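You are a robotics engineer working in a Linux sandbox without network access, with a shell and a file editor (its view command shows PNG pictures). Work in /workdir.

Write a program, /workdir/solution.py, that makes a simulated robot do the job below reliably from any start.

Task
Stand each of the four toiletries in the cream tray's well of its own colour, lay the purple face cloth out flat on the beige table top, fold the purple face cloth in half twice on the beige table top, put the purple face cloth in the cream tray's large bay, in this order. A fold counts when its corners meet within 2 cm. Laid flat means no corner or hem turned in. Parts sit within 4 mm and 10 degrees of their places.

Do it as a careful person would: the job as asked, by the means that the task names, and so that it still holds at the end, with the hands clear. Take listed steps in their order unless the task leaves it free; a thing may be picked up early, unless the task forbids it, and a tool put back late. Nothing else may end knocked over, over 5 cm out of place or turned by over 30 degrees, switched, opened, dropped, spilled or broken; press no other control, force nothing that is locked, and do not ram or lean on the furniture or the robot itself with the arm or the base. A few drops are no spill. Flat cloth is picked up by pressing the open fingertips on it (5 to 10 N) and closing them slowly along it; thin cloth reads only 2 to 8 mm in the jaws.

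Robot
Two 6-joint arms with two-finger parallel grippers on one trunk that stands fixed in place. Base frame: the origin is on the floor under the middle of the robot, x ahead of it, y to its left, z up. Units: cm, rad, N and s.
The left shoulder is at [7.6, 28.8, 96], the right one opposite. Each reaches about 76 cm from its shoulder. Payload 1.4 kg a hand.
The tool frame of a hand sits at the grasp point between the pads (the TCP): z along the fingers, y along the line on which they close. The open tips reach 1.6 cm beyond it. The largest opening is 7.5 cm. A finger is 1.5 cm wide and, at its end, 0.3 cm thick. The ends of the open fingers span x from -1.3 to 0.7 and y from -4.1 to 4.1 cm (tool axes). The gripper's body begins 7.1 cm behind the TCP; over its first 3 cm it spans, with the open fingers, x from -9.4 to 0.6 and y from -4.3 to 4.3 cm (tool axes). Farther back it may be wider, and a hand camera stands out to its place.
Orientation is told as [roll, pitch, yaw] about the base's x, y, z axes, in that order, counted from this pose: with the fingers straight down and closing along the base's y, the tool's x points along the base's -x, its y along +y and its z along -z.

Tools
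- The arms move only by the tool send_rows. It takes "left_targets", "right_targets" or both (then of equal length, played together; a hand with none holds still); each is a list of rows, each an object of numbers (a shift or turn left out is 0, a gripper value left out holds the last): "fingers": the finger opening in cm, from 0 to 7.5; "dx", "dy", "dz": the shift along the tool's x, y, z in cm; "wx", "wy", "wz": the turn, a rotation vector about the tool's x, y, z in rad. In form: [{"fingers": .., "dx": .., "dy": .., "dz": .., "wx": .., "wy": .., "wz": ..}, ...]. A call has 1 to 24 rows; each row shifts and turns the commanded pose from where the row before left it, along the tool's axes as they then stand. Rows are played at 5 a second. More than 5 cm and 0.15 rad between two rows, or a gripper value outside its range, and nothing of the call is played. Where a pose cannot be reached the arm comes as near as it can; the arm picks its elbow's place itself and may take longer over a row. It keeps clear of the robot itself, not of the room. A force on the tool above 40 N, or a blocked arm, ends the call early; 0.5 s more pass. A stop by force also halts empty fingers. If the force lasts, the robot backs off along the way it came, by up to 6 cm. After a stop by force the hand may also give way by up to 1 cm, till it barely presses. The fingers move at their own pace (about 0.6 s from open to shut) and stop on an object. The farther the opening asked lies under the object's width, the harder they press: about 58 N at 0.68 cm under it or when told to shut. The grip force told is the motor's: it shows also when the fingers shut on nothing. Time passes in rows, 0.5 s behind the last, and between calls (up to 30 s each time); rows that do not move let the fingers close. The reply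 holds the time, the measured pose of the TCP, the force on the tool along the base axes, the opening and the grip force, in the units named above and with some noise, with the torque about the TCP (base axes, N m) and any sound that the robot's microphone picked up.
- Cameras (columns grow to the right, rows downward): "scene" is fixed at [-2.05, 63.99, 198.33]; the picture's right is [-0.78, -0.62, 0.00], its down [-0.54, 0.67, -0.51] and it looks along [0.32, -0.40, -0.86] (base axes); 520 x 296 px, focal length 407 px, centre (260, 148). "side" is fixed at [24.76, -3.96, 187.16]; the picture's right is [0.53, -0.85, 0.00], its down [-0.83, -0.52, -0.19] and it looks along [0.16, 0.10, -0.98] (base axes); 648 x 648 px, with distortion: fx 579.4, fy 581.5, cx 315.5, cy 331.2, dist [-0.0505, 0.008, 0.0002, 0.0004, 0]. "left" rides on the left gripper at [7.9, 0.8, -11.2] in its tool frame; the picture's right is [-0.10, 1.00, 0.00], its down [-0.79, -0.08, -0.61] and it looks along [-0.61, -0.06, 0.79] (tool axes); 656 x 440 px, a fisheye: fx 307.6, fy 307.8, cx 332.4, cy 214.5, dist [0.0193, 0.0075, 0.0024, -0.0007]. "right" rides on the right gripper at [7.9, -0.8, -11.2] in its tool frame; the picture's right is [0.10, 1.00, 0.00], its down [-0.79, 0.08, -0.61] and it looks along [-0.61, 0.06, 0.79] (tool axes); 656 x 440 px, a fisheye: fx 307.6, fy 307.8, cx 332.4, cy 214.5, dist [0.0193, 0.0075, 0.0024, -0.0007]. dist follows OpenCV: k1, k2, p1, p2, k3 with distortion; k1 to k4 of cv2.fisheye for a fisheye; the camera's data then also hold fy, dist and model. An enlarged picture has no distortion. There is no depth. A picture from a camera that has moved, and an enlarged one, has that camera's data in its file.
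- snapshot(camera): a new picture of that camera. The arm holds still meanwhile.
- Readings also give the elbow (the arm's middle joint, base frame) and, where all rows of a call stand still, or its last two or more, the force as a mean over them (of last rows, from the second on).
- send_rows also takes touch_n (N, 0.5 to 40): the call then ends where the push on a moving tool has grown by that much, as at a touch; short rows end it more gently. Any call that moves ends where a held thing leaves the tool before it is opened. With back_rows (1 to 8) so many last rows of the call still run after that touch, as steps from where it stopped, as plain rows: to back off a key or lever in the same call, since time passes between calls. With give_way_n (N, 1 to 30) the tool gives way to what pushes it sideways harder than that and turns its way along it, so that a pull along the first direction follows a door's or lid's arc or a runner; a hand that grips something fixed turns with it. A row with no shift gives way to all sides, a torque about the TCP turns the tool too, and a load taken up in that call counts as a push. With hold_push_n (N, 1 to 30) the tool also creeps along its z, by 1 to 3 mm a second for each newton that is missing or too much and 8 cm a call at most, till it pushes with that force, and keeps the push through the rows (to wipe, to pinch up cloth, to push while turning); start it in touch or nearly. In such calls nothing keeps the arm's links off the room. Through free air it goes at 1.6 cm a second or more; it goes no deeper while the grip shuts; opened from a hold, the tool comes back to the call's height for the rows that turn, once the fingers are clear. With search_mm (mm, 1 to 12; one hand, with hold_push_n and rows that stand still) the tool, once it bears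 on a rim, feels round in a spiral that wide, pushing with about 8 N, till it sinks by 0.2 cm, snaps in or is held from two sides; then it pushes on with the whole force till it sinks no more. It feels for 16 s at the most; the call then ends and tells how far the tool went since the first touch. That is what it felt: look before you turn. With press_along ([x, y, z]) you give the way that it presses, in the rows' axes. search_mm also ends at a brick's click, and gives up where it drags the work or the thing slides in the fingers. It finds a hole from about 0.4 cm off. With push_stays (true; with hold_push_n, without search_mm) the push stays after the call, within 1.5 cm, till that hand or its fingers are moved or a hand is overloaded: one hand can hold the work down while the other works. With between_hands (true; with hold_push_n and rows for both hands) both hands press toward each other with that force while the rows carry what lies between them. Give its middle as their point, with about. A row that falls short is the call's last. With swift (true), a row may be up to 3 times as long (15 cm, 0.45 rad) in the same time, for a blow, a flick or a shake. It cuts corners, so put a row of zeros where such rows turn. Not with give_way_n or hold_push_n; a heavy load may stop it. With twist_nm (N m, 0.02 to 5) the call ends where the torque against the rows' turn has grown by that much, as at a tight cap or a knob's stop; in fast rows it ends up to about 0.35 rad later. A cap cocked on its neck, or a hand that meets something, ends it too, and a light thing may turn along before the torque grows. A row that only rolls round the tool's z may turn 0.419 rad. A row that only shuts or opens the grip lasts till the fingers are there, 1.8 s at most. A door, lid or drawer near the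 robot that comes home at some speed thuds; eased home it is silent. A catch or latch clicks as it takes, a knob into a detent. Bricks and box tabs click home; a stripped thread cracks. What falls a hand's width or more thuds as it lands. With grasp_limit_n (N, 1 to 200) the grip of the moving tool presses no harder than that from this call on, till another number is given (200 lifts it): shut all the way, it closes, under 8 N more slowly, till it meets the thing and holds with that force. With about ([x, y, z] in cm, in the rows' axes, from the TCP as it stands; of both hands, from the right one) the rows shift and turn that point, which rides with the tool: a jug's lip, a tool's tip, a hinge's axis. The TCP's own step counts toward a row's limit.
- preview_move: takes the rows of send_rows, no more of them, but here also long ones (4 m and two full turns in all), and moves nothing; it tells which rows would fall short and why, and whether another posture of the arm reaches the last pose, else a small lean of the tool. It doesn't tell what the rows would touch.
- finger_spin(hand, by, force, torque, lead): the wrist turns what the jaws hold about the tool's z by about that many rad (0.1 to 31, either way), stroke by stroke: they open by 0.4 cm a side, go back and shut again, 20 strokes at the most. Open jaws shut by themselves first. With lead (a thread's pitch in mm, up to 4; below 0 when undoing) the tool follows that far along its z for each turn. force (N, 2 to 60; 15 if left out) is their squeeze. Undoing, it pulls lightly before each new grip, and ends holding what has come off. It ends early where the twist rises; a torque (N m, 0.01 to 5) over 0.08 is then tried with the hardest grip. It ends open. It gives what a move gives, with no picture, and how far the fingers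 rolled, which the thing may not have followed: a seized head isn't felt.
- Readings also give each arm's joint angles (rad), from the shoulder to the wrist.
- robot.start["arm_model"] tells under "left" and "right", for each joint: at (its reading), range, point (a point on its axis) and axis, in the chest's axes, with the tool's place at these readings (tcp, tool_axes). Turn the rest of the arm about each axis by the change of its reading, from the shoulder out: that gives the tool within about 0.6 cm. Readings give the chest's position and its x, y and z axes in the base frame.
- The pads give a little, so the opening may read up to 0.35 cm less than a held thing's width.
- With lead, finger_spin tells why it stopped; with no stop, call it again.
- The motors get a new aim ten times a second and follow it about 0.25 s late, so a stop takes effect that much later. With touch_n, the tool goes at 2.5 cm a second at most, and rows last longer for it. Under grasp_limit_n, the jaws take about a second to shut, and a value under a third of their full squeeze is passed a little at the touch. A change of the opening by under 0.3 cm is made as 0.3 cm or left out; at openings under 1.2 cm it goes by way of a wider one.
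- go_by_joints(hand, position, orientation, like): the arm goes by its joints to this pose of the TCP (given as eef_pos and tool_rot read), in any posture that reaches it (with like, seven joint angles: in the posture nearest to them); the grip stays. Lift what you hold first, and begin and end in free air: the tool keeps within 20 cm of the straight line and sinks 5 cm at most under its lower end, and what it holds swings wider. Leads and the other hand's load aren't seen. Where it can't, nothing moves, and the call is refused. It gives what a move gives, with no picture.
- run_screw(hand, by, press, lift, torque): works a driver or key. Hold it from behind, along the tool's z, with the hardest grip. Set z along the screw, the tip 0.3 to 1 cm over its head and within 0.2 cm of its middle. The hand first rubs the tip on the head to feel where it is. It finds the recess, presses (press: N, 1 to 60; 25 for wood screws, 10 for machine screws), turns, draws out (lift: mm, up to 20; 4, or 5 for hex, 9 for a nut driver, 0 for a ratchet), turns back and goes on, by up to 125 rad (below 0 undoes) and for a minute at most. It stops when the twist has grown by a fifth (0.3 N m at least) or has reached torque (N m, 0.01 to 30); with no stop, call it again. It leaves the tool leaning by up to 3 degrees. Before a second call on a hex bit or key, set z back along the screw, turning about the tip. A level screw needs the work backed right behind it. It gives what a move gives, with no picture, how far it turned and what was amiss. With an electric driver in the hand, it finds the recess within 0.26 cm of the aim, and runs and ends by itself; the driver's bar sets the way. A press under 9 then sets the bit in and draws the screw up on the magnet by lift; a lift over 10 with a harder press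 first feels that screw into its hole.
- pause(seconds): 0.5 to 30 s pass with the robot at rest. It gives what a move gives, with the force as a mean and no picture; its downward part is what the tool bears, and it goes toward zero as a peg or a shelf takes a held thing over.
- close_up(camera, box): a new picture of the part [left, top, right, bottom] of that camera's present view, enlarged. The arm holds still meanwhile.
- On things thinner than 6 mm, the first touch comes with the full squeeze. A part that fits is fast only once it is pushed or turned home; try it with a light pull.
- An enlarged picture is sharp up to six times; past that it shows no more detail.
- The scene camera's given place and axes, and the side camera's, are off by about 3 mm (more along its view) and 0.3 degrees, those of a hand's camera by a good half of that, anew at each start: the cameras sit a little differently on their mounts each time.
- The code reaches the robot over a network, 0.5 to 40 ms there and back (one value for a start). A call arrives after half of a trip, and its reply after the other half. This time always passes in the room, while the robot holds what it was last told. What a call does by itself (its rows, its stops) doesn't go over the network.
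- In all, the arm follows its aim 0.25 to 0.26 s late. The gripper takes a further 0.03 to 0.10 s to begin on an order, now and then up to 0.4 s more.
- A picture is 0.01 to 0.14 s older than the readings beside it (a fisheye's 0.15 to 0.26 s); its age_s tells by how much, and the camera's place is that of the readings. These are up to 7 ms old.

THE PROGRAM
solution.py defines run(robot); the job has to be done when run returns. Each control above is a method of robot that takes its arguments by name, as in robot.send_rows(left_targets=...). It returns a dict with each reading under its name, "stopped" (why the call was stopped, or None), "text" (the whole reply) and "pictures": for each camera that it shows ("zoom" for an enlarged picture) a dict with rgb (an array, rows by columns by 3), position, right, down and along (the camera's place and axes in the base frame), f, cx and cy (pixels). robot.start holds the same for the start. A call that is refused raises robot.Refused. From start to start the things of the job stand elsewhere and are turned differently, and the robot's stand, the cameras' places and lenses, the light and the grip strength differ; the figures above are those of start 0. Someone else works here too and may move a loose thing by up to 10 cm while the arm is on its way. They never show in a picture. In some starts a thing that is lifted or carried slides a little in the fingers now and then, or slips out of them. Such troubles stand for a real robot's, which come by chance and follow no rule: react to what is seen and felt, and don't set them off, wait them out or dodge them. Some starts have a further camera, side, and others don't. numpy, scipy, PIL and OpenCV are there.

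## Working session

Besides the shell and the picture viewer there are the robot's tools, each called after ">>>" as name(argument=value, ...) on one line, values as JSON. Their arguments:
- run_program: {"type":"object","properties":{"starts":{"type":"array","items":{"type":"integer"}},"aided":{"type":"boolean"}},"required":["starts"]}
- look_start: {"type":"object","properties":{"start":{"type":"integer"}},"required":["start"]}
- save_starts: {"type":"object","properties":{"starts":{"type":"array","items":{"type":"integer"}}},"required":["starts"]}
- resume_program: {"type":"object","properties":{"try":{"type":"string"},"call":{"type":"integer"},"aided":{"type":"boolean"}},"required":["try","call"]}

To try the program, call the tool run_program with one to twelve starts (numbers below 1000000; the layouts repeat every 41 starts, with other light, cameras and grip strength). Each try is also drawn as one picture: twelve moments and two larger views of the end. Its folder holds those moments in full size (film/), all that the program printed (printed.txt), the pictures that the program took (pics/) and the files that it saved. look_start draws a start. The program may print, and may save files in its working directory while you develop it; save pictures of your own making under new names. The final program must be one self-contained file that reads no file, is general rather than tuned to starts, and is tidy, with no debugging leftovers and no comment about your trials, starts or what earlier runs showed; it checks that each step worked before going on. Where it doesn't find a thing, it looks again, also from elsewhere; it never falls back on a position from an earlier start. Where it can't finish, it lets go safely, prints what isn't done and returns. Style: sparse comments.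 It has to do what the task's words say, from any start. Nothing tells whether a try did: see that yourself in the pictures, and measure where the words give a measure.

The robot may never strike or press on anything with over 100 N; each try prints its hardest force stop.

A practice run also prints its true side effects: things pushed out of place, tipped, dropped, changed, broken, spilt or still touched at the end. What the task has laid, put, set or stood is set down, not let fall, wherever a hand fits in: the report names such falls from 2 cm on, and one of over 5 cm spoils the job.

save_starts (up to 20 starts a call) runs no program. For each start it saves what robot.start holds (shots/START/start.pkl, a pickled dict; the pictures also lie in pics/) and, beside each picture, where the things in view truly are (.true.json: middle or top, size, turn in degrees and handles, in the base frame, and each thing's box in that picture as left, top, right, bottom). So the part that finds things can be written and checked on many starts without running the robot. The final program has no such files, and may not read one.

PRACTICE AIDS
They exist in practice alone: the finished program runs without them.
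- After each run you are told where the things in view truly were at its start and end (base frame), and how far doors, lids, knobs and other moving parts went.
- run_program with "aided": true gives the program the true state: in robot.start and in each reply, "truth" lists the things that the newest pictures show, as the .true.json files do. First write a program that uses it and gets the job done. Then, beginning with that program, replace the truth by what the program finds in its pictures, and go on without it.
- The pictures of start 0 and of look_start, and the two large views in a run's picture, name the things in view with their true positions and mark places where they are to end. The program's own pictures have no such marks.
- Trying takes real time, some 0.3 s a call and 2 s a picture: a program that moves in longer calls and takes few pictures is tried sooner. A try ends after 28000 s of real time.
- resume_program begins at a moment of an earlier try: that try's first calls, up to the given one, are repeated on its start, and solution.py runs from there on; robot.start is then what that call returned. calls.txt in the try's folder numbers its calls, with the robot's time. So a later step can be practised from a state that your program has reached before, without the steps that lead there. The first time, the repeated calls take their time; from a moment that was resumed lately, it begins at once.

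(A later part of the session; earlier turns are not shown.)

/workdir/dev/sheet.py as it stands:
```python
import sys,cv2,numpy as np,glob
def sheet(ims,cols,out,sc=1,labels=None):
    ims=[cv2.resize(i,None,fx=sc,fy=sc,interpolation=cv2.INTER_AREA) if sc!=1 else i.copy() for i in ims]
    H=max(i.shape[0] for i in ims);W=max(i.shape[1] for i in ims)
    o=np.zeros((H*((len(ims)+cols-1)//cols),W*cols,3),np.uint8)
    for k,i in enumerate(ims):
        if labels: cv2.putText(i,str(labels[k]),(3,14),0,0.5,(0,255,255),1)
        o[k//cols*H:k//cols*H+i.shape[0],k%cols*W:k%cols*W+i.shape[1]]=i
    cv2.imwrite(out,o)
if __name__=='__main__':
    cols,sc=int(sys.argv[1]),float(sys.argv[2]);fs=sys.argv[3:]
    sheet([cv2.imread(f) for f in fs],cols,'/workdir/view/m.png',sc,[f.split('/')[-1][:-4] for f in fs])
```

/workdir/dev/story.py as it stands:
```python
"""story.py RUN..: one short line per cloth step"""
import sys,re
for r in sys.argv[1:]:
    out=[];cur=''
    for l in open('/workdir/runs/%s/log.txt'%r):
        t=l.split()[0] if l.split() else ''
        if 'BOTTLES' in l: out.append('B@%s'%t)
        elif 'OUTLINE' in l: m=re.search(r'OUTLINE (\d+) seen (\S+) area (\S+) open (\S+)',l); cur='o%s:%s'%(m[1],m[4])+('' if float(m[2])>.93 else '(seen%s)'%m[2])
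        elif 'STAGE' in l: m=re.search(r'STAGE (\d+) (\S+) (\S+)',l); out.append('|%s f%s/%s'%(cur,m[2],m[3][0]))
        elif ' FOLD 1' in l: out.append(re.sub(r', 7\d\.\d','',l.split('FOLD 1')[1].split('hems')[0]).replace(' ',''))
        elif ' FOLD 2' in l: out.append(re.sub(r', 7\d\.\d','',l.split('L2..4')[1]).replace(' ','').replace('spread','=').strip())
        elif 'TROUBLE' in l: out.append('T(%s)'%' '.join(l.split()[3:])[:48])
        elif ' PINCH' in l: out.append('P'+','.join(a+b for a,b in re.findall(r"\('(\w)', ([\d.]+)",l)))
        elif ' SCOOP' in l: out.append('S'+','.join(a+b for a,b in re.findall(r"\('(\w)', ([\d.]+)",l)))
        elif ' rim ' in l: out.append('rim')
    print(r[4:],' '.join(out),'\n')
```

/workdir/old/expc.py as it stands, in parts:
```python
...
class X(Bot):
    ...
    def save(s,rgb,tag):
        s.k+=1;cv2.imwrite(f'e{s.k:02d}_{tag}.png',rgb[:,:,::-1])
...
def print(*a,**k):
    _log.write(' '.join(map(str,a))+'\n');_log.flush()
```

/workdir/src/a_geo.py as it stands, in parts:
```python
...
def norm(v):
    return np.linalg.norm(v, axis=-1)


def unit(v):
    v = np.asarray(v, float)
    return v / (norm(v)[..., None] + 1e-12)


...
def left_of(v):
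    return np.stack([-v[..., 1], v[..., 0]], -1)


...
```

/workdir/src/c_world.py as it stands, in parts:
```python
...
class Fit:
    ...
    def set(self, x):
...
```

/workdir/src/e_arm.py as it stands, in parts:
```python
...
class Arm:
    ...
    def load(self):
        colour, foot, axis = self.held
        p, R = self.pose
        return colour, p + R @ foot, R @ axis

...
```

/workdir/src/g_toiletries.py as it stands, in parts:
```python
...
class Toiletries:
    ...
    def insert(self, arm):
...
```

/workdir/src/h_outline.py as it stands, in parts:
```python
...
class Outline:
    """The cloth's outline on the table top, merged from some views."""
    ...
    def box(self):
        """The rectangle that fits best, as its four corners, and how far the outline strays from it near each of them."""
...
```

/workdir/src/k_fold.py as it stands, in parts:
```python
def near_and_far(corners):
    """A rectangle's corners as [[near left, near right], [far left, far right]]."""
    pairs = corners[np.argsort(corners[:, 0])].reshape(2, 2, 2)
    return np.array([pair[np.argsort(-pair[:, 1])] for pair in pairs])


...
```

```bash
cd /workdir && python3 dev/story.py $(ls runs | grep -E "^070") | cut -c1-900; cat src/f_bot.py
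```

```text
start211 |o1:0.36 f0/N Pr0.41 T(the cloth has left the fingers) |o3:0.36 f0/N Pr0.62 |o5:0.6 f0/N Pl0.38,r0.66 |o8:1.0 f0/0 Pl0.57,r0.42 |o9:0.53 f1/1 [[-1.5,-1.6],[0.7,-0.9]] Pl0.52,r0.5 |o12:0.52 f0/N Pl0.29 |o14:0.53 f0/N Pl0.45,r0.76 |o17:0.53 f0/N Pl0.64,r0.73 |o20:0.5 f0/N Pr0.34 

start215 |o1:0.4 f0/N Pl0.22,r0.64 |o4:0.94 f0/N Pl0.22,r0.51 |o7:1.0 f0/0 Pl0.22,r0.0 T(the fingers catch no cloth) |o8:0.99 f0/0 Pl0.4,r0.33 |o9:0.53 f1/1 [[-1.3,1.4],[-1.9,0.6]] Pl0.09,r0.44 Pl0.07 Pl0.09 Pl0.42 |o12:0.56 f0/N Pl0.31,r0.35 |o15:0.99 f0/0 Pl0.35,r0.31 |o16:0.52 f1/1 [[-1.8,0.3],[-1.2,0.3]] Sr0.44 

start216 |o1:0.38 f0/N Pr0.55 |o3:0.57 f0/N Pl0.23,r0.47 |o6:1.0 f0/0 Pl0.59,r0.47 |o7:0.51 f1/1 [[-0.9,-1.4],[0.6,-1.3]] Pl0.35,r0.47 |o10:0.97 f0/0 Pl0.35,r0.43 |o11:0.51 f1/1 [[-1.0,-0.8],[0.1,-0.6]] Pl0.0,r0.35 Pl0.39 |o14:0.99 f0/0 Pl0.43,r0.43 |o15:0.5 f1/1 [[0.1,-0.7],[0.0,-0.6]] Sl0.62 

start217 |o1:0.39 f0/N Pl0.31 |o3:0.71 f0/N Pl0.62,r0.51 |o6:0.99 f0/0 Pl0.31,r0.35 |o7:0.52 f1/1 [[-0.3,0.9],[-1.2,1.0]] Pl0.0,r0.55 Pl0.47 |o10:0.87 f0/N Pl0.43,r0.39 |o13:0.89 f0/N Pl0.62,r0.59 |o16:0.89 f0/N Pl0.27,r0.39 |o19:0.89 f0/N Pl0.62,r0.35 

start233 |o1:0.34 f0/N Pr0.24 |o3:0.69 f0/N Pl0.48,r0.54 |o6:0.99 f0/0 Pl0.58,r0.65 |o7:0.52 f1/1 [[-0.5,1.1],[-0.8,1.2]] Pl0.41,r0.14 T(the cloth has left the fingers) |o10:0.27 f0/N Pr0.61 |o12:0.43 f0/N Pl0.31,r0.0 Pr0.51 |o16:0.93 f0/N Pl0.37,r0.85 |o19:1.0 f0/0 Pl0.65,r0.54 |o20:0.52 f1/1 [[1.0,1.5],[0.4,1.5]] Sr0.65 

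start234 |o1:0.35 f0/N Pl0.36 |o3:0.54 f0/N Pl0.38,r0.59 |o6:0.98 f0/0 Pl0.36,r0.36 |o7:0.52 f1/1 [[-1.5,-2.2],[1.9,-1.8]] Pl0.27,r0.34 |o10:0.54 f0/N Pl0.36,r0.5 |o13:1.0 f0/0 Pl0.38,r0.4 |o14:0.51 f1/1 [[0.2,-1.9],[0.2,-1.5]] Sl0.82 

start236 |o1:0.37 f0/N Pl0.3,r0.65 |o4:0.92 f0/N Pl0.35,r0.38 |o7:1.0 f0/0 Pl0.43,r0.38 |o8:0.51 f1/1 [[1.0,-0.8],[1.5,-1.0]] Pl0.3,r0.49 |o11:0.97 f0/0 Pl0.38,r0.43 |o12:0.52 f1/1 [[0.4,-0.6],[-1.6,-0.3]] Pl0.3,r0.51 |o15:0.99 f0/0 Pl0.38,r0.38 |o16:0.52 f1/1 [[0.7,-2.1],[1.0,-1.9]] Sl0.62 

start238 |o1:0.33 f0/N Pl0.26,r0.23 |o4:0.99 f0/0 Pl0.68,r0.7 |o5:0.52 f1/N [[-1.0,-2.5],[1.7,-2.2]] Pl0.36,r0.49 |o8:0.67 f0/N Pl0.42,r0.0 Pr0.55 |o12:0.94 f0/N Pl0.65,r0.78 T(the cloth has left the fingers) |o15:0.97 f0/N Pl0.52,r0.7 T(the cloth has left the fingers) |o18:0.99 f0/0 Pl0.6,r0.36 |o19:0.52 f1/1 [[-0.9,-1.7],[0.8,-2.0]] Sl0.68 

start240 |o1:0.4 f0/N Pr0.55 |o3:0.66 f0/N Pl0.68,r0.47 |o6:0.98 f0/0 Pl0.39,r0.39 |o7:0.51 f1/1 [[-0.3,-1.2],[-1.4,-0.9]] Pl0.0,r0.44 Pl0.0 Pl0.34 |o10:0.98 f0/0 Pl0.39,r0.42 |o11:0.51 f1/1 [[0.3,-2.2],[-1.1,-1.9]] Sl0.73 

start241 |o1:0.33 f0/N Pr0.45 |o3:0.57 f0/N Pl0.38,r0.38 |o6:0.99 f0/0 Pl0.74,r0.77 |o7:0.51 f1/1 [[-0.4,1.1],[-0.5,1.2]] Pl0.83,r0.48 Pl0.38 |o11:0.98 f0/0 Pl0.48,r0.7 |o12:0.5 f1/1 [[-4.4,3.0],[-0.9,1.9]] Sr0.83 



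class Trouble(Exception):
    """A step did not work; the caller looks again and has another try."""


class Hopeless(Exception):
    """Further tries would not help."""


class Bot:
    """Moves the hands to true poses and takes corrected pictures."""

    def __init__(self, robot):
        pictures = robot.start['pictures']
        self.room_views = [FixedView(pictures[name]) for name in ('scene', 'side') if name in pictures]
        self.robot, self.world = robot, World(find_table(self.room_views))
        self.left, self.right = self.arms = [Arm(n, robot.start, self.world) for n in ('left', 'right')]
        self.stopped, self.forced = None, False

    def other(self, arm):
        return self.right if arm is self.left else self.left

    def send(self, rows, **options):
        try:
            reply = self.robot.send_rows(**{arm.name + '_targets': r for arm, r in rows.items()}, **options)
        except self.robot.Refused as refusal:
            raise Trouble(f'refused: {refusal}')
        openings = [arm.opening for arm in self.arms]
        for arm in self.arms:
            arm.read(reply)
        self.stopped = reply['stopped'] or next((str(v) for k, v in reply.items() if 'out of reach' in k), None)
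        self.forced = bool(reply['stopped']) and 'held thing' not in self.stopped
        trace('send', self, rows, reply)
        if any([arm.notice_slide(opening) for arm, opening in zip(self.arms, openings)]):
            raise Trouble('the load has slid in the fingers')
        return self.stopped is None

    def play(self, paths, step=4.0, fingers=None, rest=0, press=False, **options):
        """Runs the hands together through lists of poses, with one opening or one for the start and for each pose.
        With `press` the next move starts from this one's aim."""
        aims = {arm: [arm.aim or (arm.read_p, arm.read_R)] + [arm.as_read(*pose) for pose in path] for arm, path in paths.items()}
        rows, firsts = {arm: [] for arm in aims}, []
        for i in range(max(map(len, aims.values())) - 1):
            legs = {arm: (a[min(i, len(a) - 1)], a[min(i + 1, len(a) - 1)]) for arm, a in aims.items()}
            need = max(rows_between(a, b, step) for a, b in legs.values())
            firsts.append(max(map(len, rows.values())))
            for arm, (a, b) in legs.items():
                p, R = blend(a, b, np.linspace(0, 1, math.ceil(need) + 1)) if need > 0.003 else ([], [])
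                for k in range(len(p) - 1):
                    values = np.r_[R[k].T @ (p[k + 1] - p[k]), rotvec(R[k].T @ R[k + 1])]
                    rows[arm].append(dict(zip(('dx', 'dy', 'dz', 'wx', 'wy', 'wz'), values.tolist())))
        for arm, r in rows.items():
            end = len(r)
            r += [{} for _ in range(max(rest, not r))]
            for k, opening in zip(firsts + [end], [] if fingers is None else np.atleast_1d(fingers)):
                r[k]['fingers'] = float(opening)
            arm.aim = None
        for i in range(0, len(r), 24):
            if not self.send({arm: r[i:i + 24] for arm, r in rows.items()}, **options):
                return False
        for arm in aims:
            arm.aim = aims[arm][-1] if press else None
        return True

    def move(self, arm, p, R=None, **options):
        return self.play({arm: [(np.asarray(p, float), arm.pose[1] if R is None else R)]}, **options)

    def rise(self, heights, **options):
        """Raises hands to these heights, {arm: z}."""
        paths = {}
        for arm, z in heights.items():
            levels = np.linspace(arm.pose[0][2], z, 2 + int(max(z - arm.pose[0][2], 0) / 2.4))[1:]
            paths[arm] = list(zip(*arm.kin.forward(arm.column(arm.joints(), levels))[:2]))
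        return self.play(paths, **options)

    def grip(self, arms, opening, rest=1):
        self.send({arm: [{'fingers': float(opening)}] + [{} for _ in range(rest)] for arm in arms})

    def go(self, goals, fingers=None, rest=1):
        """Takes hands to poses in free air along planned ways; one after the other if they hinder each other."""
        def astray(arm):
            return norm(arm.pose[0] - goals[arm][0]) > 2.0 or norm(rotvec(arm.pose[1].T @ goals[arm][1])) > 0.15

        cramped = fingers is not None and any(arm.gaps(arm.joints(), fingers) < 1 and fingers > arm.opening + 0.3 for arm in goals)
        for attempt, arms in enumerate([list(goals)] + [[arm] for arm in goals] * 2):
            if attempt and not astray(arms[0]):
                continue
            step = 3.0 if any(arm.held for arm in arms) else 4.6
            paths = {arm: arm.route(*goals[arm], max(arm.opening, 0 if cramped else fingers or 0), step) for arm in arms}
            for arm, path in paths.items():
                arm.slack = np.zeros(6)
                if path is None:
                    raise Trouble(f'no free way for the {arm.name} hand')
            self.play(paths, step, None if cramped else fingers, rest)
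            if self.forced:
                raise Trouble(f'stopped on the way: {self.stopped}')
        if any(astray(arm) for arm in goals):
            raise Trouble(f'a hand falls short: {self.stopped}')
        if cramped:
            self.grip(goals, fingers, 2)

    def settle(self, arm, p, R, within=0.1):
        """Repeats a short move till the soft joints have got there."""
        for _ in range(4):
            self.move(arm, p, R, step=2.5, rest=1)
            if norm(arm.pose[0] - p) < within or self.stopped:
                break

    def park(self, *arms):
        goals = {}
        for arm in arms:
            heading = 1.0 * np.sign(arm.kin.base[1])
            p = lifted(arm.kin.base + 19 * toward(heading), 99.0)
            if norm(arm.pose[0] - p) > 3:
                goals[arm] = p, tool(heading)
        if goals:
            self.go(goals, rest=0)

    def make_way(self, arm, *places):
        other = self.other(arm)
        if any(np.sign(other.kin.base[1]) * (other.pose[0][1] - p[1]) < 32 for p in places):
            self.park(other)

    def look(self, arm):
        view = View(self.robot.snapshot(camera=arm.name)['pictures'][arm.name], arm.tint)
        arm.tint = view.tint
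        other = self.other(arm)
        view.hidden |= view.behind(*other.balls(other.joints(), other.opening))
        self.world.digest(arm, view)
        trace('look', self, arm, view)
        return view

    def enlarge(self, arm, point, half):
        """A sharp picture of what lies within `half` cm of a point."""
        view = self.look(arm)
        uv, size = view.project(point), half * view.focal[0] / norm(point - view.origin)
        box = np.clip([uv - size, uv + size], 0, view.raw.shape[1::-1]).astype(int).ravel().tolist()
        picture = self.robot.close_up(camera=arm.name, box=box)['pictures']['zoom']
        close = FixedView({**picture, 'position': view.origin, **dict(zip(('right', 'down', 'along'), view.axes.T))})
        close.tint = view.tint
        return close

    def lookout(self, arm, target, turned=0.0, ahead=14.0, height=98.0):
        """A free pose whose camera has `target` in plain view, about `ahead` cm in front of it."""
        heading = arm.heading(target)
        yaw, lean, away, z = (a.ravel() for a in np.meshgrid(heading + turned + rad([0, -20, 20, -45, 45, -70, 70]), rad([0, 15, 30]),
                                                             [ahead, ahead + 6, ahead + 13, ahead + 21], [height, height - 4]))
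        R = tool(yaw, lean)
        p = lifted(target[:2] - toward(yaw) * (away + 20 * lean)[:, None], z) - (R @ CAMERA) * [1, 1, 0]
        cost = np.abs(yaw - heading - turned) + lean + (away - ahead) / 10 + (height - z) / 10
        cost[arm.room(p, R, 7.5, flying=True) < 2] = np.inf
        if not np.isfinite(cost.min()):
            raise Trouble(f'no place to look from for the {arm.name} hand')
        return p[cost.argmin()], R[cost.argmin()]

    def watch(self, targets, turned=0.0, ahead=14.0):
        """Views of places on the table, {arm: xy}."""
        goals = {arm: self.lookout(arm, np.asarray(xy, float), turned, ahead) for arm, xy in targets.items()}
        if len(goals) == 2 and norm(goals[self.left][0] - goals[self.right][0]) < 30:
            return [view for arm in goals for view in self.watch({arm: targets[arm]}, turned, ahead)]
        if len(goals) == 1:
            self.make_way(*goals.keys(), *(g[0] for g in goals.values()))
        self.go(goals, None if any(arm.held for arm in goals) else 7.5, rest=2)
        return [self.look(arm) for arm in goals]

    def scan(self, first=(), turned=0.0):
        """Views of the places `first`, then of all the table, one after another."""
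        right_edge = self.world.pose('table')[1] - TABLE_SIZE[1] / 2
        columns = right_edge + np.array([14, 36, 58, 80, 100])
        for x, y in [xy[:2] for xy in first] + [(38, y) for y in columns] + [(60, y) for y in columns[::-1]]:
            try:
                yield from self.watch({self.left if y > 3 else self.right: [x, y]}, turned)
            except Trouble:
                continue
```

```bash
cd /workdir && ls runs/070_start217/c*.png runs/070_start211/c*.png | xargs -n1 basename | tr '\n' ' '; python3 dev/sheet.py 5 0.75 runs/070_start217/c{07,10,13,16,19}_o.png runs/070_start211/c{09,12,14,17,20}_o.png; grep -E "PINCH|stretch|OUTLINE" runs/070_start217/log.txt | cut -c1-200 | tail -24
```

```text
c01_o.png c02_n.png c03_o.png c04_n.png c05_o.png c06_n.png c07_n.png c08_o.png c09_o.png c10_n.png c11_n.png c12_o.png c13_n.png c14_o.png c15_n.png c16_n.png c17_o.png c18_n.png c19_n.png c20_o.png c21_n.png c01_o.png c02_n.png c03_o.png c04_n.png c05_n.png c06_o.png c07_o.png c08_n.png c09_n.png c10_o.png c11_n.png c12_n.png c13_o.png c14_n.png c15_n.png c16_o.png c17_n.png c18_n.png c19_o.png c20_n.png c21_n.png  68.4 stretch 37 26.46 25.6 False
 69.3 stretch 38 28.46 26.1 False
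 78.8 OUTLINE 6 seen 1.0 area 1.01 open 0.99 [[56.2, 27.5, 75.2], [56.4, -2.1, 74.3], [27.4, -1.3, 74.6], [27.2, 27.7, 74.3]] call 44
 90.8  PINCH [('l', 0.31, [0.4, 0.4, 74.4], [-0.0, -1.0, 12.0], -70, 0), ('r', 0.35, [0.0, 0.2, 74.5], [-1.0, -1.0, 8.0], -250, 15)]
108.1 OUTLINE 7 seen 1.0 area 0.54 open 0.52 [[33.1, 27.6, 74.3], [32.6, -2.0, 74.3], [31.4, -1.0, 74.8], [32.8, 28.5, 74.6]] call 64
121.4  PINCH [('l', 0.0, [0.1, -0.1, 74.7], [0.0, 0.0, 3.0], -7, 0), ('r', 0.55, [-0.0, 0.2, 75.0], [1.0, 1.0, 2.0], 72, 0)]
129.5  PINCH [('l', 0.47, [0.3, -0.4, 74.9], [0.0, -1.0, 2.0], -7, 0)]
134.7 stretch 75 23.55 22.22 False
144.4 OUTLINE 10 seen 1.0 area 0.88 open 0.87 [[48.6, 27.5, 74.3], [47.2, -2.1, 74.3], [24.6, -0.5, 74.5], [25.7, 27.8, 74.3]] call 81
152.7  PINCH [('l', 0.43, [-0.1, -0.9, 74.5], [-1.0, -1.0, 9.0], -5, 0), ('r', 0.39, [0.1, 1.2, 74.7], [-2.0, 0.0, 7.0], 34, 15)]
158.1 stretch 89 26.03 25.44 True
159.1 stretch 90 28.03 25.85 True
169.3 OUTLINE 13 seen 1.0 area 0.91 open 0.89 [[54.4, 27.8, 74.5], [55.4, -0.8, 74.3], [31.7, -1.7, 74.3], [31.5, 28.2, 74.3]] call 96
181.7  PINCH [('l', 0.62, [-0.1, -1.2, 74.1], [-0.0, -2.0, 18.0], -7, 0), ('r', 0.59, [0.2, 0.4, 74.3], [-1.0, -0.0, 10.0], 48, 0)]
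187.2 stretch 104 26.51 25.59 False
188.1 stretch 105 28.51 26.03 False
197.7 OUTLINE 16 seen 1.0 area 0.91 open 0.89 [[52.1, 28.3, 74.3], [50.3, -1.4, 74.3], [27.4, -1.1, 74.5], [27.6, 27.6, 74.3]] call 111
206.8  PINCH [('l', 0.27, [0.2, -0.5, 74.6], [-1.0, -0.0, 8.0], -3, 10), ('r', 0.39, [0.5, 0.8, 75.0], [1.0, 1.0, 6.0], 32, 25)]
212.4 stretch 119 26.73 26.42 True
213.3 stretch 120 28.73 27.23 True
223.9 OUTLINE 19 seen 0.99 area 0.91 open 0.89 [[53.3, 27.3, 74.6], [53.4, -0.7, 74.3], [30.9, -3.7, 74.3], [29.2, 26.2, 74.3]] call 126
236.4  PINCH [('l', 0.62, [0.1, -0.8, 74.1], [-1.0, -1.0, 19.0], -12, 0), ('r', 0.35, [-0.0, 0.6, 74.3], [-0.0, 1.0, 10.0], 46, 0)]
241.9 stretch 134 26.53 25.65 False
242.8 stretch 135 28.53 26.11 False
```

View /workdir/view/m.png

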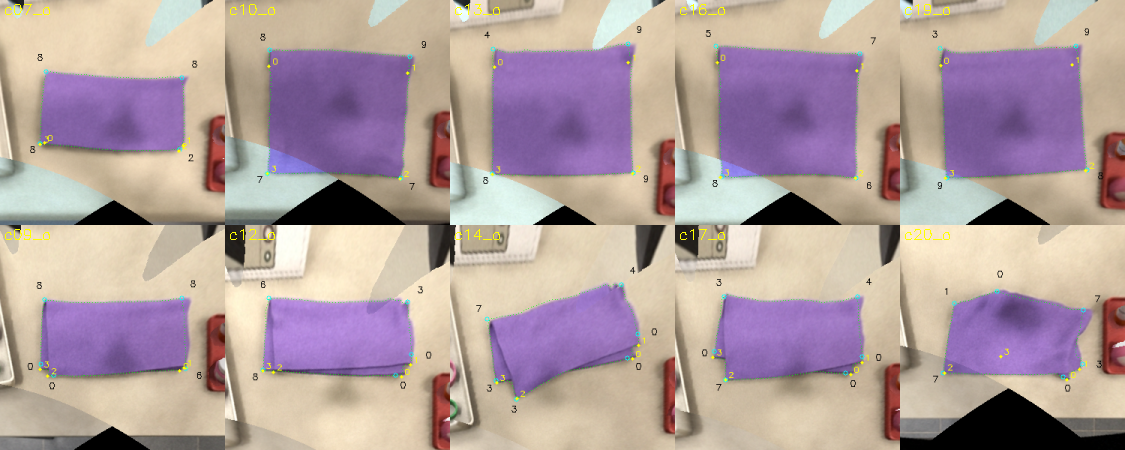

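```bash
cd /workdir && cat > dev/f4.py <<'E'
"""silhouette features of once folded outlines against the truth"""
import sys,re,glob,ast,pickle
import numpy as np
sys.path.insert(0,'/workdir/dev')
from lib import *
rows=[]
for f in sorted(sum([glob.glob('/workdir/runs/%s*/log.txt'%p) for p in sys.argv[1:]],[])):
    d=f[:-7];k=None;done=set()
    for l in open(f):
        if 'OUTLINE' in l:k=int(l.split()[2])
        if ' FOLD 1' in l and k not in done:
            done.add(k)
            t=np.array(ast.literal_eval(l.split('FOLD 1')[1].split('hems')[0].strip()))
            o=pickle.load(open(d+'o%02d.pkl'%k,'rb'))
            O=Outline.__new__(Outline);O.ring=o['ring'];c,g=O.box();q=near_and_far(c)
            left=unit((q[:,0]-q[:,1]).sum(0));ah=-left_of(left);mid=c.mean(0)
            u,v=(O.ring-mid)@ah,(O.ring-mid)@left
            def w(a,b):
                m=(v>a)&(v<b);return np.median(u[m&(u>3)])-np.median(u[m&(u<-3)])
            def L(a,b):
                m=(u>a)&(u<b);return np.median(v[m&(v>8)])-np.median(v[m&(v<-8)])
            ln=np.sort(norm(c-np.roll(c,1,0)))
            rows.append([float(d.split('start')[1][:3].strip('/')),t[0,0],t[1,0],abs(t[:,1].mean()),w(9,13),w(-2,2),w(-13,-9),L(-5.5,-2.5),L(2.5,5.5),ln[:2].mean(),ln[2:].mean(),g.max(),t[0,1]*np.sign(t[:,1].mean()),t[1,1]*np.sign(t[:,1].mean())])
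R=np.array(rows);np.save('/workdir/view/f4.npy',R)
R=R[np.argsort(np.abs(R[:,1:3]).max(1))]
print('start ul ur |v| wl wm wr Lnear Lfar w long gap')
for r in R:print('%3d %5.1f %5.1f %4.1f | %5.2f %5.2f %5.2f | %5.2f %5.2f | %5.2f %5.2f %4.1f'%tuple(r[:12]))
E
export OMP_NUM_THREADS=1; python3 dev/f4.py 068 069 070
```

```text
start ul ur |v| wl wm wr Lnear Lfar w long gap
216   0.1   0.0  0.6 | 15.22 15.03 15.16 | 30.08 29.63 | 14.98 29.86  1.0
234   0.2   0.2  1.7 | 15.12 14.76 14.95 | 31.18 30.46 | 14.86 30.81  0.9
241  -0.1  -0.3  1.8 | 14.47 14.92 15.11 | 31.42 30.43 | 14.88 30.93  0.9
171  -0.0  -0.4  1.7 | 15.23 14.98 15.21 | 31.24 30.33 | 14.88 30.76  0.8
197   0.4  -0.4  1.9 | 15.16 14.62 15.34 | 31.39 30.57 | 14.83 30.98  0.8
238  -0.5   0.2  1.1 | 15.26 15.02 14.90 | 30.93 30.35 | 15.04 30.64  1.1
241  -0.4  -0.5  1.1 | 15.49 15.45 15.36 | 30.91 30.46 | 15.34 30.68  1.1
193   0.1  -0.7  1.8 | 15.40 14.86 15.16 | 31.53 30.78 | 14.99 31.13  1.3
233  -0.5  -0.8  1.1 | 15.57 15.45 15.31 | 30.75 30.12 | 15.42 30.49  1.3
238  -0.9   0.8  1.9 | 15.37 15.02 14.88 | 31.51 30.69 | 15.11 31.05  1.2
234  -0.8  -0.9  0.1 | 15.77 15.77 15.70 | 29.71 29.71 | 15.78 29.70  0.7
216  -0.9   0.6  1.4 | 15.46 15.20 14.95 | 31.04 30.36 | 15.24 30.68  1.5
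216  -1.0   0.1  0.7 | 15.72 15.36 15.16 | 30.04 29.40 | 15.27 29.73  1.2
233   1.0   0.4  1.5 | 15.36 15.26 15.70 | 31.06 30.59 | 15.34 30.79  1.8
236   0.7   1.0  2.0 | 15.41 15.01 14.90 | 31.32 30.53 | 14.87 30.87  2.0
236  -1.0  -1.1  1.6 | 15.43 15.30 15.59 | 30.99 30.48 | 15.24 30.75  1.5
240   0.3  -1.1  2.0 | 14.95 15.07 15.53 | 31.54 30.78 | 14.95 31.16  1.1
217  -0.3  -1.2  0.9 | 15.42 15.51 15.51 | 30.58 29.90 | 15.43 30.25  1.5
240  -0.3  -1.4  1.1 | 15.51 15.49 15.43 | 30.76 30.43 | 15.49 30.53  1.1
177   1.3   1.4  0.9 | 15.71 15.35 15.17 | 30.73 30.15 | 15.42 30.47  1.7
238  -0.5   1.4  3.0 | 14.91 14.39 14.95 | 32.27 31.08 | 14.64 31.77  2.2
164  -1.5   0.0  2.2 | 15.97 15.50 15.35 | 31.61 30.62 | 15.52 31.08  2.0
211  -1.5   0.7  1.2 | 15.80 15.38 14.92 | 30.90 30.42 | 15.34 30.62  2.0
236   1.0   1.5  0.9 | 15.38 15.26 15.16 | 30.44 30.28 | 15.24 30.35  1.5
241  -0.5  -1.6  3.1 | 15.76 15.59 15.50 | 32.26 31.00 | 15.82 31.75  3.0
181   1.3   1.6  0.8 | 15.70 15.73 15.25 | 30.26 30.08 | 15.60 30.18  1.1
236   0.4  -1.6  0.4 | 15.28 15.28 15.53 | 30.13 30.05 | 15.14 30.10  0.7
211  -1.5  -1.7  0.6 | 15.94 15.72 15.96 | 30.32 30.04 | 15.79 30.21  0.9
238  -1.0   1.7  2.4 | 15.23 14.54 15.00 | 31.83 30.78 | 15.01 31.38  2.4
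169  -1.8  -1.5  1.4 | 15.76 15.51 15.76 | 31.08 30.50 | 15.64 30.68  1.8
215  -1.8  -1.2  0.3 | 15.93 15.71 15.55 | 29.95 30.00 | 15.70 30.00  0.7
215  -1.3  -1.9  1.0 | 15.96 15.65 15.62 | 30.41 30.19 | 15.70 30.29  1.2
234  -1.5   1.9  2.0 | 15.92 15.32 15.51 | 31.30 30.15 | 15.60 30.75  1.8
204  -0.8   2.0  2.7 | 15.31 14.85 15.43 | 32.05 30.58 | 15.18 31.29  2.2
217  -1.1   2.2  0.6 | 15.60 14.90 15.96 | 30.34 30.12 | 15.16 30.22  0.7
240  -2.6  -2.9  1.4 | 14.37 14.15 14.67 | 31.03 30.30 | 14.35 30.66  1.4
216  -1.4   3.3  3.1 | 15.76 15.18 16.34 | 32.15 30.77 | 15.76 31.70  3.4
233  -2.2  -3.4  1.8 | 13.80 14.22 15.12 | 31.38 30.49 | 14.43 31.03  2.4
215  -4.0  -3.6  0.6 | 15.54 15.44 15.06 | 30.18 30.07 | 15.38 30.12  0.9
241  -4.4  -0.9  2.5 | 13.36 14.64 15.21 | 31.03 30.51 | 14.66 30.74  1.0
240  -4.8  -3.9  2.2 | 14.40 13.88 12.85 | 30.95 30.12 | 13.85 30.93  2.6
204 -28.4 -28.0  0.8 | 28.73 29.36 28.92 | 29.61 29.25 | 29.04 29.53  0.7
169 -28.9 -27.8  0.4 | 29.47 29.39 28.60 | 29.80 29.62 | 28.99 29.90  0.6
177 -24.8 -29.1  2.8 | 26.42 28.20 29.14 | 29.70 29.55 | 28.03 29.81  0.9
169 -29.2 -26.4  0.8 | 29.69 29.09 27.64 | 29.72 29.40 | 28.38 30.09  0.8
```

```bash
cd /workdir && for r in runs/068_* runs/069_*; do n=$(grep -c " laid" $r/log.txt); if [ $n -gt 0 ]; then echo "== $r"; grep -E " FOLD 2| SCOOP| laid| bay | shape " $r/log.txt | awk '/FOLD 2/{f=1} f' | cut -c1-190 | head -12; fi; done
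```

```text
== runs/068_start171
364.4 FOLD 2 L1 [34.0, -10.4, 74.3] L2..4 [[-0.4, 1.8, 74.3], [0.5, 2.3, 75.0], [-0.3, 1.5, 76.3]] spread 2.4
383.1  SCOOP [('l', 1.11, 3.0, -87, 0, [-1.0, 0.0, 7.0])] [[34.5, -12.0, 77.7], [34.3, -9.5, 74.3], [33.3, -11.0, 74.4], [33.7, -12.0, 76.2]]
396.2  laid [('l', [-0.6, 0.5, 76.8])] [[43.3, 36.1, 79.0], [40.8, 36.4, 75.5], [42.6, 36.0, 75.9], [43.5, 36.8, 77.9]]
406.9 shape 249 [12.37 14.39 17.33 17.35] [0.48 0.77 0.85 0.6 ] 0.27
406.9 FOLD 2 L1 [41.0, 36.4, 75.3] L2..4 [[2.0, 2.2, 75.2], [2.7, 1.9, 76.7], [2.1, 3.5, 76.8]] spread 4.1
406.9 bay 249 [-8.33 -6.86] [9.49 9.65]
== runs/068_start177
481.6 FOLD 2 L1 [31.8, 5.5, 74.7] L2..4 [[1.2, 1.2, 74.9], [1.6, 1.6, 75.5], [-0.4, -0.3, 75.4]] spread 2.8
497.0  SCOOP [('l', 0.84, 3.1, -90, 0, [-2.0, 2.0, 8.0])] [[31.7, 3.7, 76.3], [32.0, 3.8, 76.8], [32.8, 5.9, 76.8], [32.5, 5.4, 76.1]]
509.6  laid [('l', [0.3, 0.2, 76.5])] [[40.4, 38.2, 77.6], [40.6, 38.7, 78.0], [40.7, 40.5, 78.5], [40.6, 40.0, 77.8]]
528.0 shape 310 [13.65 13.85 15.42 15.66] [0.67 0.94 0.09 1.51] 0.25
528.0 FOLD 2 L1 [39.4, 39.7, 74.7] L2..4 [[0.3, 1.2, 75.9], [0.4, 1.6, 76.6], [-0.8, -0.6, 75.7]] spread 2.5
528.0 bay 310 [-8.54 -5.58] [6.62 9.92]
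== runs/068_start181
313.6 FOLD 2 L1 [32.4, 25.9, 74.3] L2..4 [[1.4, 0.7, 75.0], [2.4, 1.1, 75.9], [-0.8, -1.4, 75.3]] spread 4.1
341.8  SCOOP [('l', 1.1, 4.3, 87, 0, [-1.0, 1.0, 9.0])] [[33.6, 23.9, 74.3], [34.2, 23.3, 75.8], [34.6, 25.7, 77.5], [33.8, 25.2, 76.5]]
356.2  laid [('l', [-0.0, 0.1, 76.8])] [[39.3, 67.5, 75.5], [39.2, 66.6, 77.3], [39.8, 69.2, 78.6], [39.3, 68.7, 78.3]]
366.5 shape 214 [13.63 14.3  15.87 17.25] [1.92 0.68 0.71 0.06] 0.27
366.5 FOLD 2 L1 [40.0, 67.9, 74.9] L2..4 [[-1.6, 1.4, 76.8], [-1.0, 1.8, 77.7], [-3.3, -0.8, 75.5]] spread 3.5
366.5 bay 214 [-8.72 -5.4 ] [ 8.16 10.14]
== runs/068_start193
840.4 FOLD 2 L1 [33.3, 17.5, 74.3] L2..4 [[0.1, 1.8, 74.3], [0.9, 2.3, 75.2], [1.1, 1.9, 76.0]] spread 2.5
868.5  SCOOP [('l', 1.11, 3.9, 88, 0, [-1.0, 0.0, 6.0])] [[34.8, 18.0, 78.8], [33.8, 17.5, 76.1], [33.8, 17.0, 74.7], [35.3, 15.5, 74.3]]
882.5  laid [('l', [0.5, 0.1, 76.6])] [[32.0, 63.3, 80.7], [30.9, 63.1, 78.5], [30.6, 62.6, 77.2], [31.8, 61.0, 76.3]]
892.4 shape 448 [13.49 14.39 15.89 16.01] [0.18 0.53 0.8  1.36] 0.26
892.4 FOLD 2 L1 [29.7, 61.9, 74.9] L2..4 [[-1.3, 1.3, 75.4], [-1.5, 1.6, 76.5], [-1.2, 1.2, 77.3]] spread 2.2
892.4 bay 448 [-7.74 -5.74] [7.87 9.85]
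== runs/069_start211
184.7 FOLD 2 L1 [33.8, -13.4, 74.3] L2..4 [[-1.7, 0.4, 75.0], [-1.3, 1.0, 76.1], [-0.8, -1.0, 76.8]] spread 2.1
203.5  SCOOP [('l', 0.9, 3.1, -88, 0, [-2.0, 3.0, 7.0])] [[33.3, -12.9, 74.3], [31.6, -12.7, 74.8], [32.4, -13.7, 76.6], [33.8, -12.1, 78.9]]
216.4  laid [('l', [0.8, 0.1, 76.7])] [[40.9, 35.3, 74.9], [38.9, 35.1, 75.9], [40.2, 33.9, 77.6], [40.8, 35.9, 80.1]]
228.5 shape 125 [13.79 14.5  14.85 16.48] [1.7  1.5  0.1  0.45] 0.25
228.5 FOLD 2 L1 [40.9, 35.2, 74.7] L2..4 [[-2.0, 1.1, 75.2], [-1.6, 1.7, 75.9], [-1.4, 0.1, 77.5]] spread 2.3
228.5 bay 125 [-7.43 -4.71] [ 7.65 11.18]
== runs/069_start215
160.8 FOLD 2 L1 [36.8, 12.7, 74.3] L2..4 [[-4.2, 0.7, 74.3], [-3.3, 2.0, 75.5], [-1.9, -0.9, 79.8]] spread 4.3
176.5  SCOOP [('l', 1.1, 3.7, -91, 0, [-3.0, 1.0, 9.0])] [[35.2, 12.2, 74.3], [34.6, 11.0, 80.9], [34.2, 14.1, 79.2], [33.4, 10.8, 74.3]]
189.3  laid [('l', [0.8, 0.3, 76.9])] [[39.6, 43.5, 75.4], [38.6, 43.1, 82.6], [38.2, 46.1, 80.7], [39.0, 43.1, 75.3]]
199.1 shape 123 [12.96 14.06 15.31 15.62] [0.6  0.04 1.73 0.94] 0.24
199.1 FOLD 2 L1 [39.5, 44.0, 75.1] L2..4 [[-2.8, 0.2, 74.7], [-4.3, 1.9, 76.4], [-5.3, -1.5, 78.2]] spread 5.5
199.1 bay 123 [-7.86 -6.59] [7.83 7.58]
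== runs/069_start217
266.2 FOLD 2 L1 [36.0, 27.7, 74.3] L2..4 [[-1.0, 0.6, 74.4], [1.5, 0.5, 76.3], [-1.3, -1.0, 76.4]] spread 3.2
286.2  SCOOP [('l', 0.86, 4.0, -95, 0, [-1.0, -0.0, 9.0])] [[38.3, 25.3, 80.0], [37.6, 28.0, 76.9], [35.0, 26.7, 74.3], [36.0, 26.6, 74.5]]
299.3  laid [('l', [-0.4, 0.3, 76.5])] [[29.0, 49.2, 81.5], [26.7, 49.7, 79.1], [28.3, 46.5, 75.7], [28.4, 47.6, 76.1]]
304.0 shape 156 [14.3  15.05 15.97 16.21] [2.53 0.6  0.38 0.66] 0.27
304.0 FOLD 2 L1 [27.4, 46.6, 75.3] L2..4 [[-0.3, -0.5, 75.7], [-1.2, 2.1, 78.0], [0.4, -0.5, 78.2]] spread 3.1
304.0 bay 156 [-7.84 -5.74] [ 8.27 11.08]
== runs/069_start234
167.3 FOLD 2 L1 [32.9, 0.0, 74.3] L2..4 [[-1.0, 0.4, 74.8], [0.4, 1.4, 76.1], [-0.1, -1.7, 76.6]] spread 3.1
189.2  SCOOP [('l', 0.82, 3.0, -87, 0, [-0.0, 0.0, 6.0])] [[32.6, 0.8, 74.3], [31.7, 1.1, 75.5], [33.1, -1.1, 76.7], [33.6, 2.1, 78.7]]
204.1  laid [('l', [-0.7, -0.2, 77.0])] [[39.1, 60.6, 75.8], [38.4, 62.6, 76.9], [36.4, 63.7, 80.6], [36.2, 59.2, 81.7]]
210.3 shape 114 [10.79 15.03 16.46 16.7 ] [0.08 0.97 0.61 2.14] 0.25
210.3 FOLD 2 L1 [39.5, 60.6, 74.7] L2..4 [[-1.5, -3.1, 75.0], [-0.1, -4.0, 77.1], [1.0, -0.2, 78.2]] spread 4.0
210.3 bay 114 [-8.68 -9.86] [7.55 7.4 ]
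== runs/069_start236
165.0 FOLD 2 L1 [34.3, -5.6, 74.3] L2..4 [[-1.1, 1.7, 74.4], [-0.4, 0.7, 75.3], [0.5, 0.4, 76.1]] spread 2.1
188.9  SCOOP [('l', 0.89, 3.1, -88, 0, [-0.0, -0.0, 5.0])] [[34.9, -6.0, 77.7], [33.8, -4.9, 74.3], [33.0, -6.4, 74.3], [34.0, -6.1, 76.7]]
201.4  laid [('l', [-0.2, 0.3, 76.0])] [[47.0, 45.1, 78.8], [38.4, 42.9, 75.1], [47.4, 43.8, 74.7], [47.6, 44.4, 77.5]]
205.9 shape 119 [13.12 15.35 16.1  16.31] [1.41 1.95 0.2  0.57] 0.27
205.9 FOLD 2 L1 [38.3, 42.9, 75.1] L2..4 [[9.3, -0.4, 74.7], [8.8, -0.8, 76.3], [8.4, -0.8, 77.3]] spread 9.3
205.9 bay 119 [-9.26 -4.66] [ 7.63 12.05]
== runs/069_start238
328.1 FOLD 2 L1 [33.1, -7.3, 74.3] L2..4 [[0.1, 1.1, 74.8], [0.2, 1.3, 75.4], [-0.1, 0.2, 76.6]] spread 1.3
346.9  SCOOP [('l', 1.14, 3.2, -90, 0, [-1.0, -0.0, 8.0])] [[33.3, -5.8, 74.3], [33.0, -7.4, 74.6], [33.3, -7.6, 75.6], [34.3, -7.5, 77.3]]
359.8  laid [('l', [0.6, 0.2, 76.9])] [[46.7, 41.9, 76.2], [47.1, 43.0, 78.5], [45.8, 44.4, 80.0], [45.5, 43.7, 80.1]]
370.6 shape 202 [15.07 15.17 15.35 15.75] [0.52 1.17 0.84 1.05] 0.27
370.6 FOLD 2 L1 [47.3, 41.6, 74.7] L2..4 [[1.6, -1.4, 74.7], [1.8, -1.9, 75.5], [1.8, -1.0, 76.9]] spread 2.6
370.6 bay 202 [-6.71 -8.05] [9.01 8.14]
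== runs/069_start240
248.8 FOLD 2 L1 [37.5, -9.1, 74.3] L2..4 [[-2.8, 1.5, 74.3], [-3.2, 1.2, 75.0], [3.4, -1.2, 78.4]] spread 7.0
267.1  SCOOP [('l', 1.3, 3.1, -86, 0, [-1.0, 2.0, 7.0])] [[39.3, -7.3, 76.6], [36.1, -9.1, 74.3], [33.8, -8.7, 74.3], [34.0, -9.4, 75.5]]
279.9  laid [('l', [0.3, 0.1, 76.7])] [[40.7, 40.7, 78.0], [39.0, 40.1, 75.2], [36.5, 38.9, 74.7], [35.5, 38.6, 75.8]]
286.2 shape 161 [13.3  14.76 15.04 15.63] [1.5  1.23 0.55 0.08] 0.25
286.2 FOLD 2 L1 [38.7, 40.0, 75.6] L2..4 [[-2.7, 1.9, 74.7], [-4.6, 2.2, 75.1], [-0.8, 0.5, 80.3]] spread 5.1
286.2 bay 161 [-8.73 -6.98] [7.17 8.21]
== runs/069_start241
335.1 FOLD 2 L1 [33.6, 6.2, 74.3] L2..4 [[-0.4, 1.9, 74.7], [2.3, 2.6, 75.6], [2.1, 2.3, 76.4]] spread 3.5
350.0  SCOOP [('l', 1.09, 3.4, -87, 0, [-2.0, -0.0, 9.0])] [[34.6, 7.5, 76.7], [35.1, 6.7, 78.1], [34.6, 3.9, 74.6], [33.1, 5.1, 74.9]]
362.5  laid [('l', [0.4, 0.2, 76.7])] [[43.2, 42.3, 77.8], [43.2, 41.2, 79.3], [43.1, 38.6, 75.8], [41.6, 39.2, 75.9]]
372.4 shape 205 [14.   14.37 14.88 14.98] [0.14 0.46 0.34 1.69] 0.24
372.4 FOLD 2 L1 [41.5, 39.5, 74.7] L2..4 [[-1.7, 1.6, 75.2], [0.6, 3.1, 76.9], [-0.1, 2.6, 77.6]] spread 3.2
372.4 bay 205 [-8.01 -6.02] [7.16 9.68]
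```

```bash
cd /workdir && ls runs | grep -E "^0(3[6-9]|4[0-2]|6[1-7])" | while read r; do echo "== $r $(ls runs/$r/c*.png 2>/dev/null | wc -l) pics"; grep -E "SCOOP|VARIANT|laid|spread" runs/$r/log.txt 2>/dev/null | cut -c1-170 | tail -7; done | head -120
```

```text
== 036_start6 1 pics
385.2  SCOOP left 0.47 shift -0.03 facing 2 lean 0 [-2.  3. 11.] [[27.9, 13.0, 75.6], [28.2, -15.0, 75.7], [28.2, -14.4, 74.5], [29.7, 14.1, 74.6]]
393.4 F2 31 L1 [28.2, -14.4, 74.5] L2..4 [[-0.0, 0.6, 75.7], [1.5, 1.2, 75.5], [1.3, -0.2, 76.6]] spread 1.9
== 037_start6 5 pics
== 038_start6 1 pics
== 039_start6 2 pics
410.2  SCOOP left 0.86 shift -0.26 facing -89 lean 0 [-2.  2.  9.] [[30.9, -15.6, 76.8], [29.4, -14.4, 76.5], [29.7, -13.2, 75.6], [31.2, -14.0, 78.2]]
421.9  laid [('l', [0.9, 0.2, 76.6])] [[40.9, 33.3, 78.7], [39.1, 34.4, 79.0], [40.0, 34.9, 77.6], [41.1, 35.1, 79.8]]
== 040_start6 14 pics
410.2  SCOOP left 0.57 shift -0.01 facing 0 lean 0 [-0.  1.  8.] [[28.8, -16.6, 75.5], [27.4, -15.8, 75.7], [27.5, -15.2, 74.5], [28.8, -14.9, 76.5]]
== 041_start6 14 pics
410.8  SCOOP left 0.86 shift -0.2 facing -89 lean 0 [-2.  0.  8.] [[30.8, -15.6, 75.2], [29.2, -14.7, 75.0], [29.5, -13.7, 74.3], [30.5, -14.2, 76.9]]
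== 042_start45 0 pics
== 042_start51 24 pics
505.1  SCOOP left 0.5 shift -0.44 facing -97 lean 25 [-2.  2.  8.] [[29.5, -15.8, 76.1], [31.3, -17.9, 75.3], [31.3, -16.4, 74.3], [30.1, -15.6, 77.8]]
534.9  SCOOP left 0.67 shift -0.4 facing -101 lean 0 [-2.  2.  7.] [[31.7, -16.1, 74.6], [33.0, -18.2, 75.3], [33.1, -16.7, 74.3], [32.5, -16.3, 77.5]]
565.9  SCOOP left 0.61 shift -0.33 facing -101 lean 5 [-1.  0.  7.] [[33.9, -17.4, 75.3], [35.8, -19.1, 75.4], [35.7, -17.6, 74.5], [34.6, -17.1, 77.5]]
596.4  SCOOP left 0.63 shift -0.29 facing -103 lean 10 [-2.  3.  2.] [[34.6, -18.0, 76.3], [36.7, -19.3, 75.2], [36.7, -18.1, 74.4], [35.3, -17.1, 78.0]]
631.3  SCOOP left 0.61 shift -0.3 facing -103 lean 10 [-2. -0.  7.] [[35.8, -18.9, 75.0], [37.6, -19.4, 74.6], [37.8, -18.3, 74.6], [36.2, -18.0, 76.9]]
662.2  SCOOP left 0.74 shift -0.24 facing -104 lean 15 [-1.  0.  5.] [[37.1, -19.5, 75.7], [39.3, -19.4, 74.3], [39.6, -18.9, 74.5], [38.0, -18.4, 77.5]]
675.6  laid [('l', [0.9, -0.1, 77.0])] [[40.6, 30.3, 76.8], [44.7, 31.4, 74.7], [41.2, 36.2, 74.7], [40.5, 31.6, 78.7]]
== 042_start52 0 pics
== 042_start53 30 pics
326.5  SCOOP left 0.73 shift 0.15 facing 0 lean 0 [-2.  1.  7.] [[34.2, 0.7, 78.2], [30.4, -2.2, 74.3], [28.8, 27.2, 74.3], [36.8, 28.0, 75.5]]
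361.9  SCOOP left 3.63 shift -0.28 facing -86 lean 0 [ 1.  0. -1.] [[33.0, 28.8, 75.6], [26.9, 25.9, 74.3], [29.4, 27.2, 74.3], [36.7, 29.0, 75.0]]
374.7  laid [('l', [0.0, 0.1, 76.2])] [[33.0, 28.8, 75.6], [26.5, 26.5, 74.4], [29.4, 27.4, 74.3], [36.7, 29.0, 75.1]]
== 042_start57 13 pics
339.6  SCOOP left 0.43 shift 0.12 facing 3 lean 10 [-3.  1.  8.] [[35.1, -2.5, 76.8], [30.8, -5.0, 74.3], [27.3, 23.7, 74.4], [35.6, 25.2, 75.5]]
373.6  SCOOP left 0.99 shift -0.35 facing 8 lean 0 [-0.  2. 13.] [[32.2, 21.0, 75.1], [26.4, 18.7, 76.4], [28.2, 22.5, 74.4], [35.7, 21.1, 76.0]]
386.5  laid [('l', [0.5, 0.4, 76.9])] [[40.8, 56.2, 75.6], [42.8, 50.8, 76.5], [39.9, 56.0, 74.7], [41.5, 60.1, 77.6]]
== 042_start69 27 pics
357.5  SCOOP right 0.78 shift 0.0 facing 1 lean 0 [-0. -2. 11.] [[37.3, -17.7, 75.7], [31.6, -20.9, 74.7], [29.4, 8.1, 74.3], [36.6, 9.1, 77.6]]
383.5  SCOOP left 0.38 shift -0.02 facing -89 lean 0 [-2. -2.  8.] [[38.6, 7.6, 76.5], [32.8, 3.6, 76.5], [31.7, 6.6, 74.9], [39.1, 9.8, 76.7]]
404.3  SCOOP left 0.24 shift -0.09 facing -94 lean 0 [-2. -0.  8.] [[43.4, 7.1, 76.4], [36.3, 4.3, 75.8], [36.1, 7.7, 74.3], [44.0, 9.2, 76.5]]
425.9  SCOOP left 0.35 shift 0.03 facing -96 lean 0 [-2. -1.  7.] [[45.8, 6.6, 76.3], [40.5, 4.2, 76.2], [39.5, 6.7, 77.0], [46.5, 8.8, 76.5]]
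446.5  SCOOP left 0.57 shift 0.06 facing -100 lean 0 [-3.  1.  9.] [[48.6, 6.1, 76.3], [42.5, 4.1, 76.6], [41.8, 6.6, 75.8], [49.7, 8.2, 76.5]]
467.4  SCOOP left 0.46 shift -0.47 facing -103 lean 0 [-3.  1.  8.] [[51.7, 5.5, 76.3], [43.7, 3.0, 75.7], [44.7, 7.4, 74.3], [52.9, 7.5, 76.4]]
== 061_start76 3 pics
153.2  SCOOP [('l', 0.72, 2.8, -2, 0, [-1.0, 3.0, 10.0])] [[34.8, 20.6, 74.9], [33.7, -8.3, 74.3], [32.0, -9.1, 74.6], [34.1, 19.5, 76.2]]
165.9 FOLD 2 L1 [33.8, -8.6, 74.3] L2..4 [[-1.8, 0.8, 74.5], [-2.9, 0.0, 74.4], [-3.0, -0.7, 76.1]] spread 3.1
== 062_start76 8 pics
== 063_start76 8 pics
== 064_start76 3 pics
206.8  laid [('l', [0.5, 0.2, 76.5])] [[37.3, 38.8, 76.7], [33.1, 47.0, 75.2], [40.7, 37.9, 74.7], [38.7, 38.2, 75.0]]
== 065_start76 2 pics
202.7  laid [('l', [1.1, 0.4, 77.2])] [[37.0, 38.8, 77.9], [39.0, 38.8, 76.4], [37.7, 37.8, 76.1], [36.7, 39.0, 75.9]]
== 066_start76 10 pics
== 067_start76 4 pics
150.1  SCOOP [('l', 0.61, 2.8, -1, 0, [-1.0, 3.0, 10.0])] [[34.9, 19.6, 75.8], [33.7, -8.2, 74.5], [32.3, -9.1, 74.3], [34.5, 19.2, 76.7]]
167.1 FOLD 2 L1 [33.7, -8.5, 74.3] L2..4 [[-1.5, 1.1, 74.3], [-1.0, 4.4, 74.3], [-0.2, 3.3, 76.2]] spread 4.5
186.1  SCOOP [('l', 0.97, 3.0, -87, 0, [-1.0, 1.0, 7.0])] [[33.9, -11.7, 78.1], [34.7, -8.3, 75.9], [34.2, -9.0, 74.9], [33.0, -11.3, 75.0]]
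199.1  laid [('l', [0.7, 0.1, 76.9])] [[37.1, 37.3, 78.5], [38.1, 40.9, 77.1], [37.9, 40.3, 76.0], [36.7, 37.2, 75.9]]
205.3 FOLD 2 L1 [36.0, 40.8, 75.7] L2..4 [[-1.0, 1.1, 74.8], [0.4, 3.5, 74.7], [-1.1, 3.5, 77.3]] spread 3.7
```

```bash
cd /workdir && ls runs/040_start6 runs/066_start76 | tr '\n' ' '; python3 dev/sheet.py 7 0.5 runs/040_start6/c*.png runs/041_start6/c*.png
```

```text
runs/040_start6: c01_o.png c02_c.png c03_c.png c04_c.png c05_c.png c06_c.png c07_c.png c08_c.png c09_c.png c10_c.png c11_c.png c12_c.png c13_c.png c14_o.png calls.txt film film.png log.txt o01.pkl o14.pkl pics printed.txt solution.py v001.pkl v002.pkl v003.pkl v004.pkl v005.pkl  runs/066_start76: c01_o.png c02_o.png c03_n.png c04_n.png c05_o.png c06_n.png c07_n.png c08_o.png c09_n.png c10_n.png calls.txt film film.png log.txt o01.pkl o02.pkl o05.pkl o08.pkl pics printed.txt solution.py v001.pkl v002.pkl v003.pkl v004.pkl v005.pkl v006.pkl v007.pkl v008.pkl v009.pkl v010.pkl v011.pkl v012.pkl v013.pkl v014.pkl v015.pkl v016.pkl 
```

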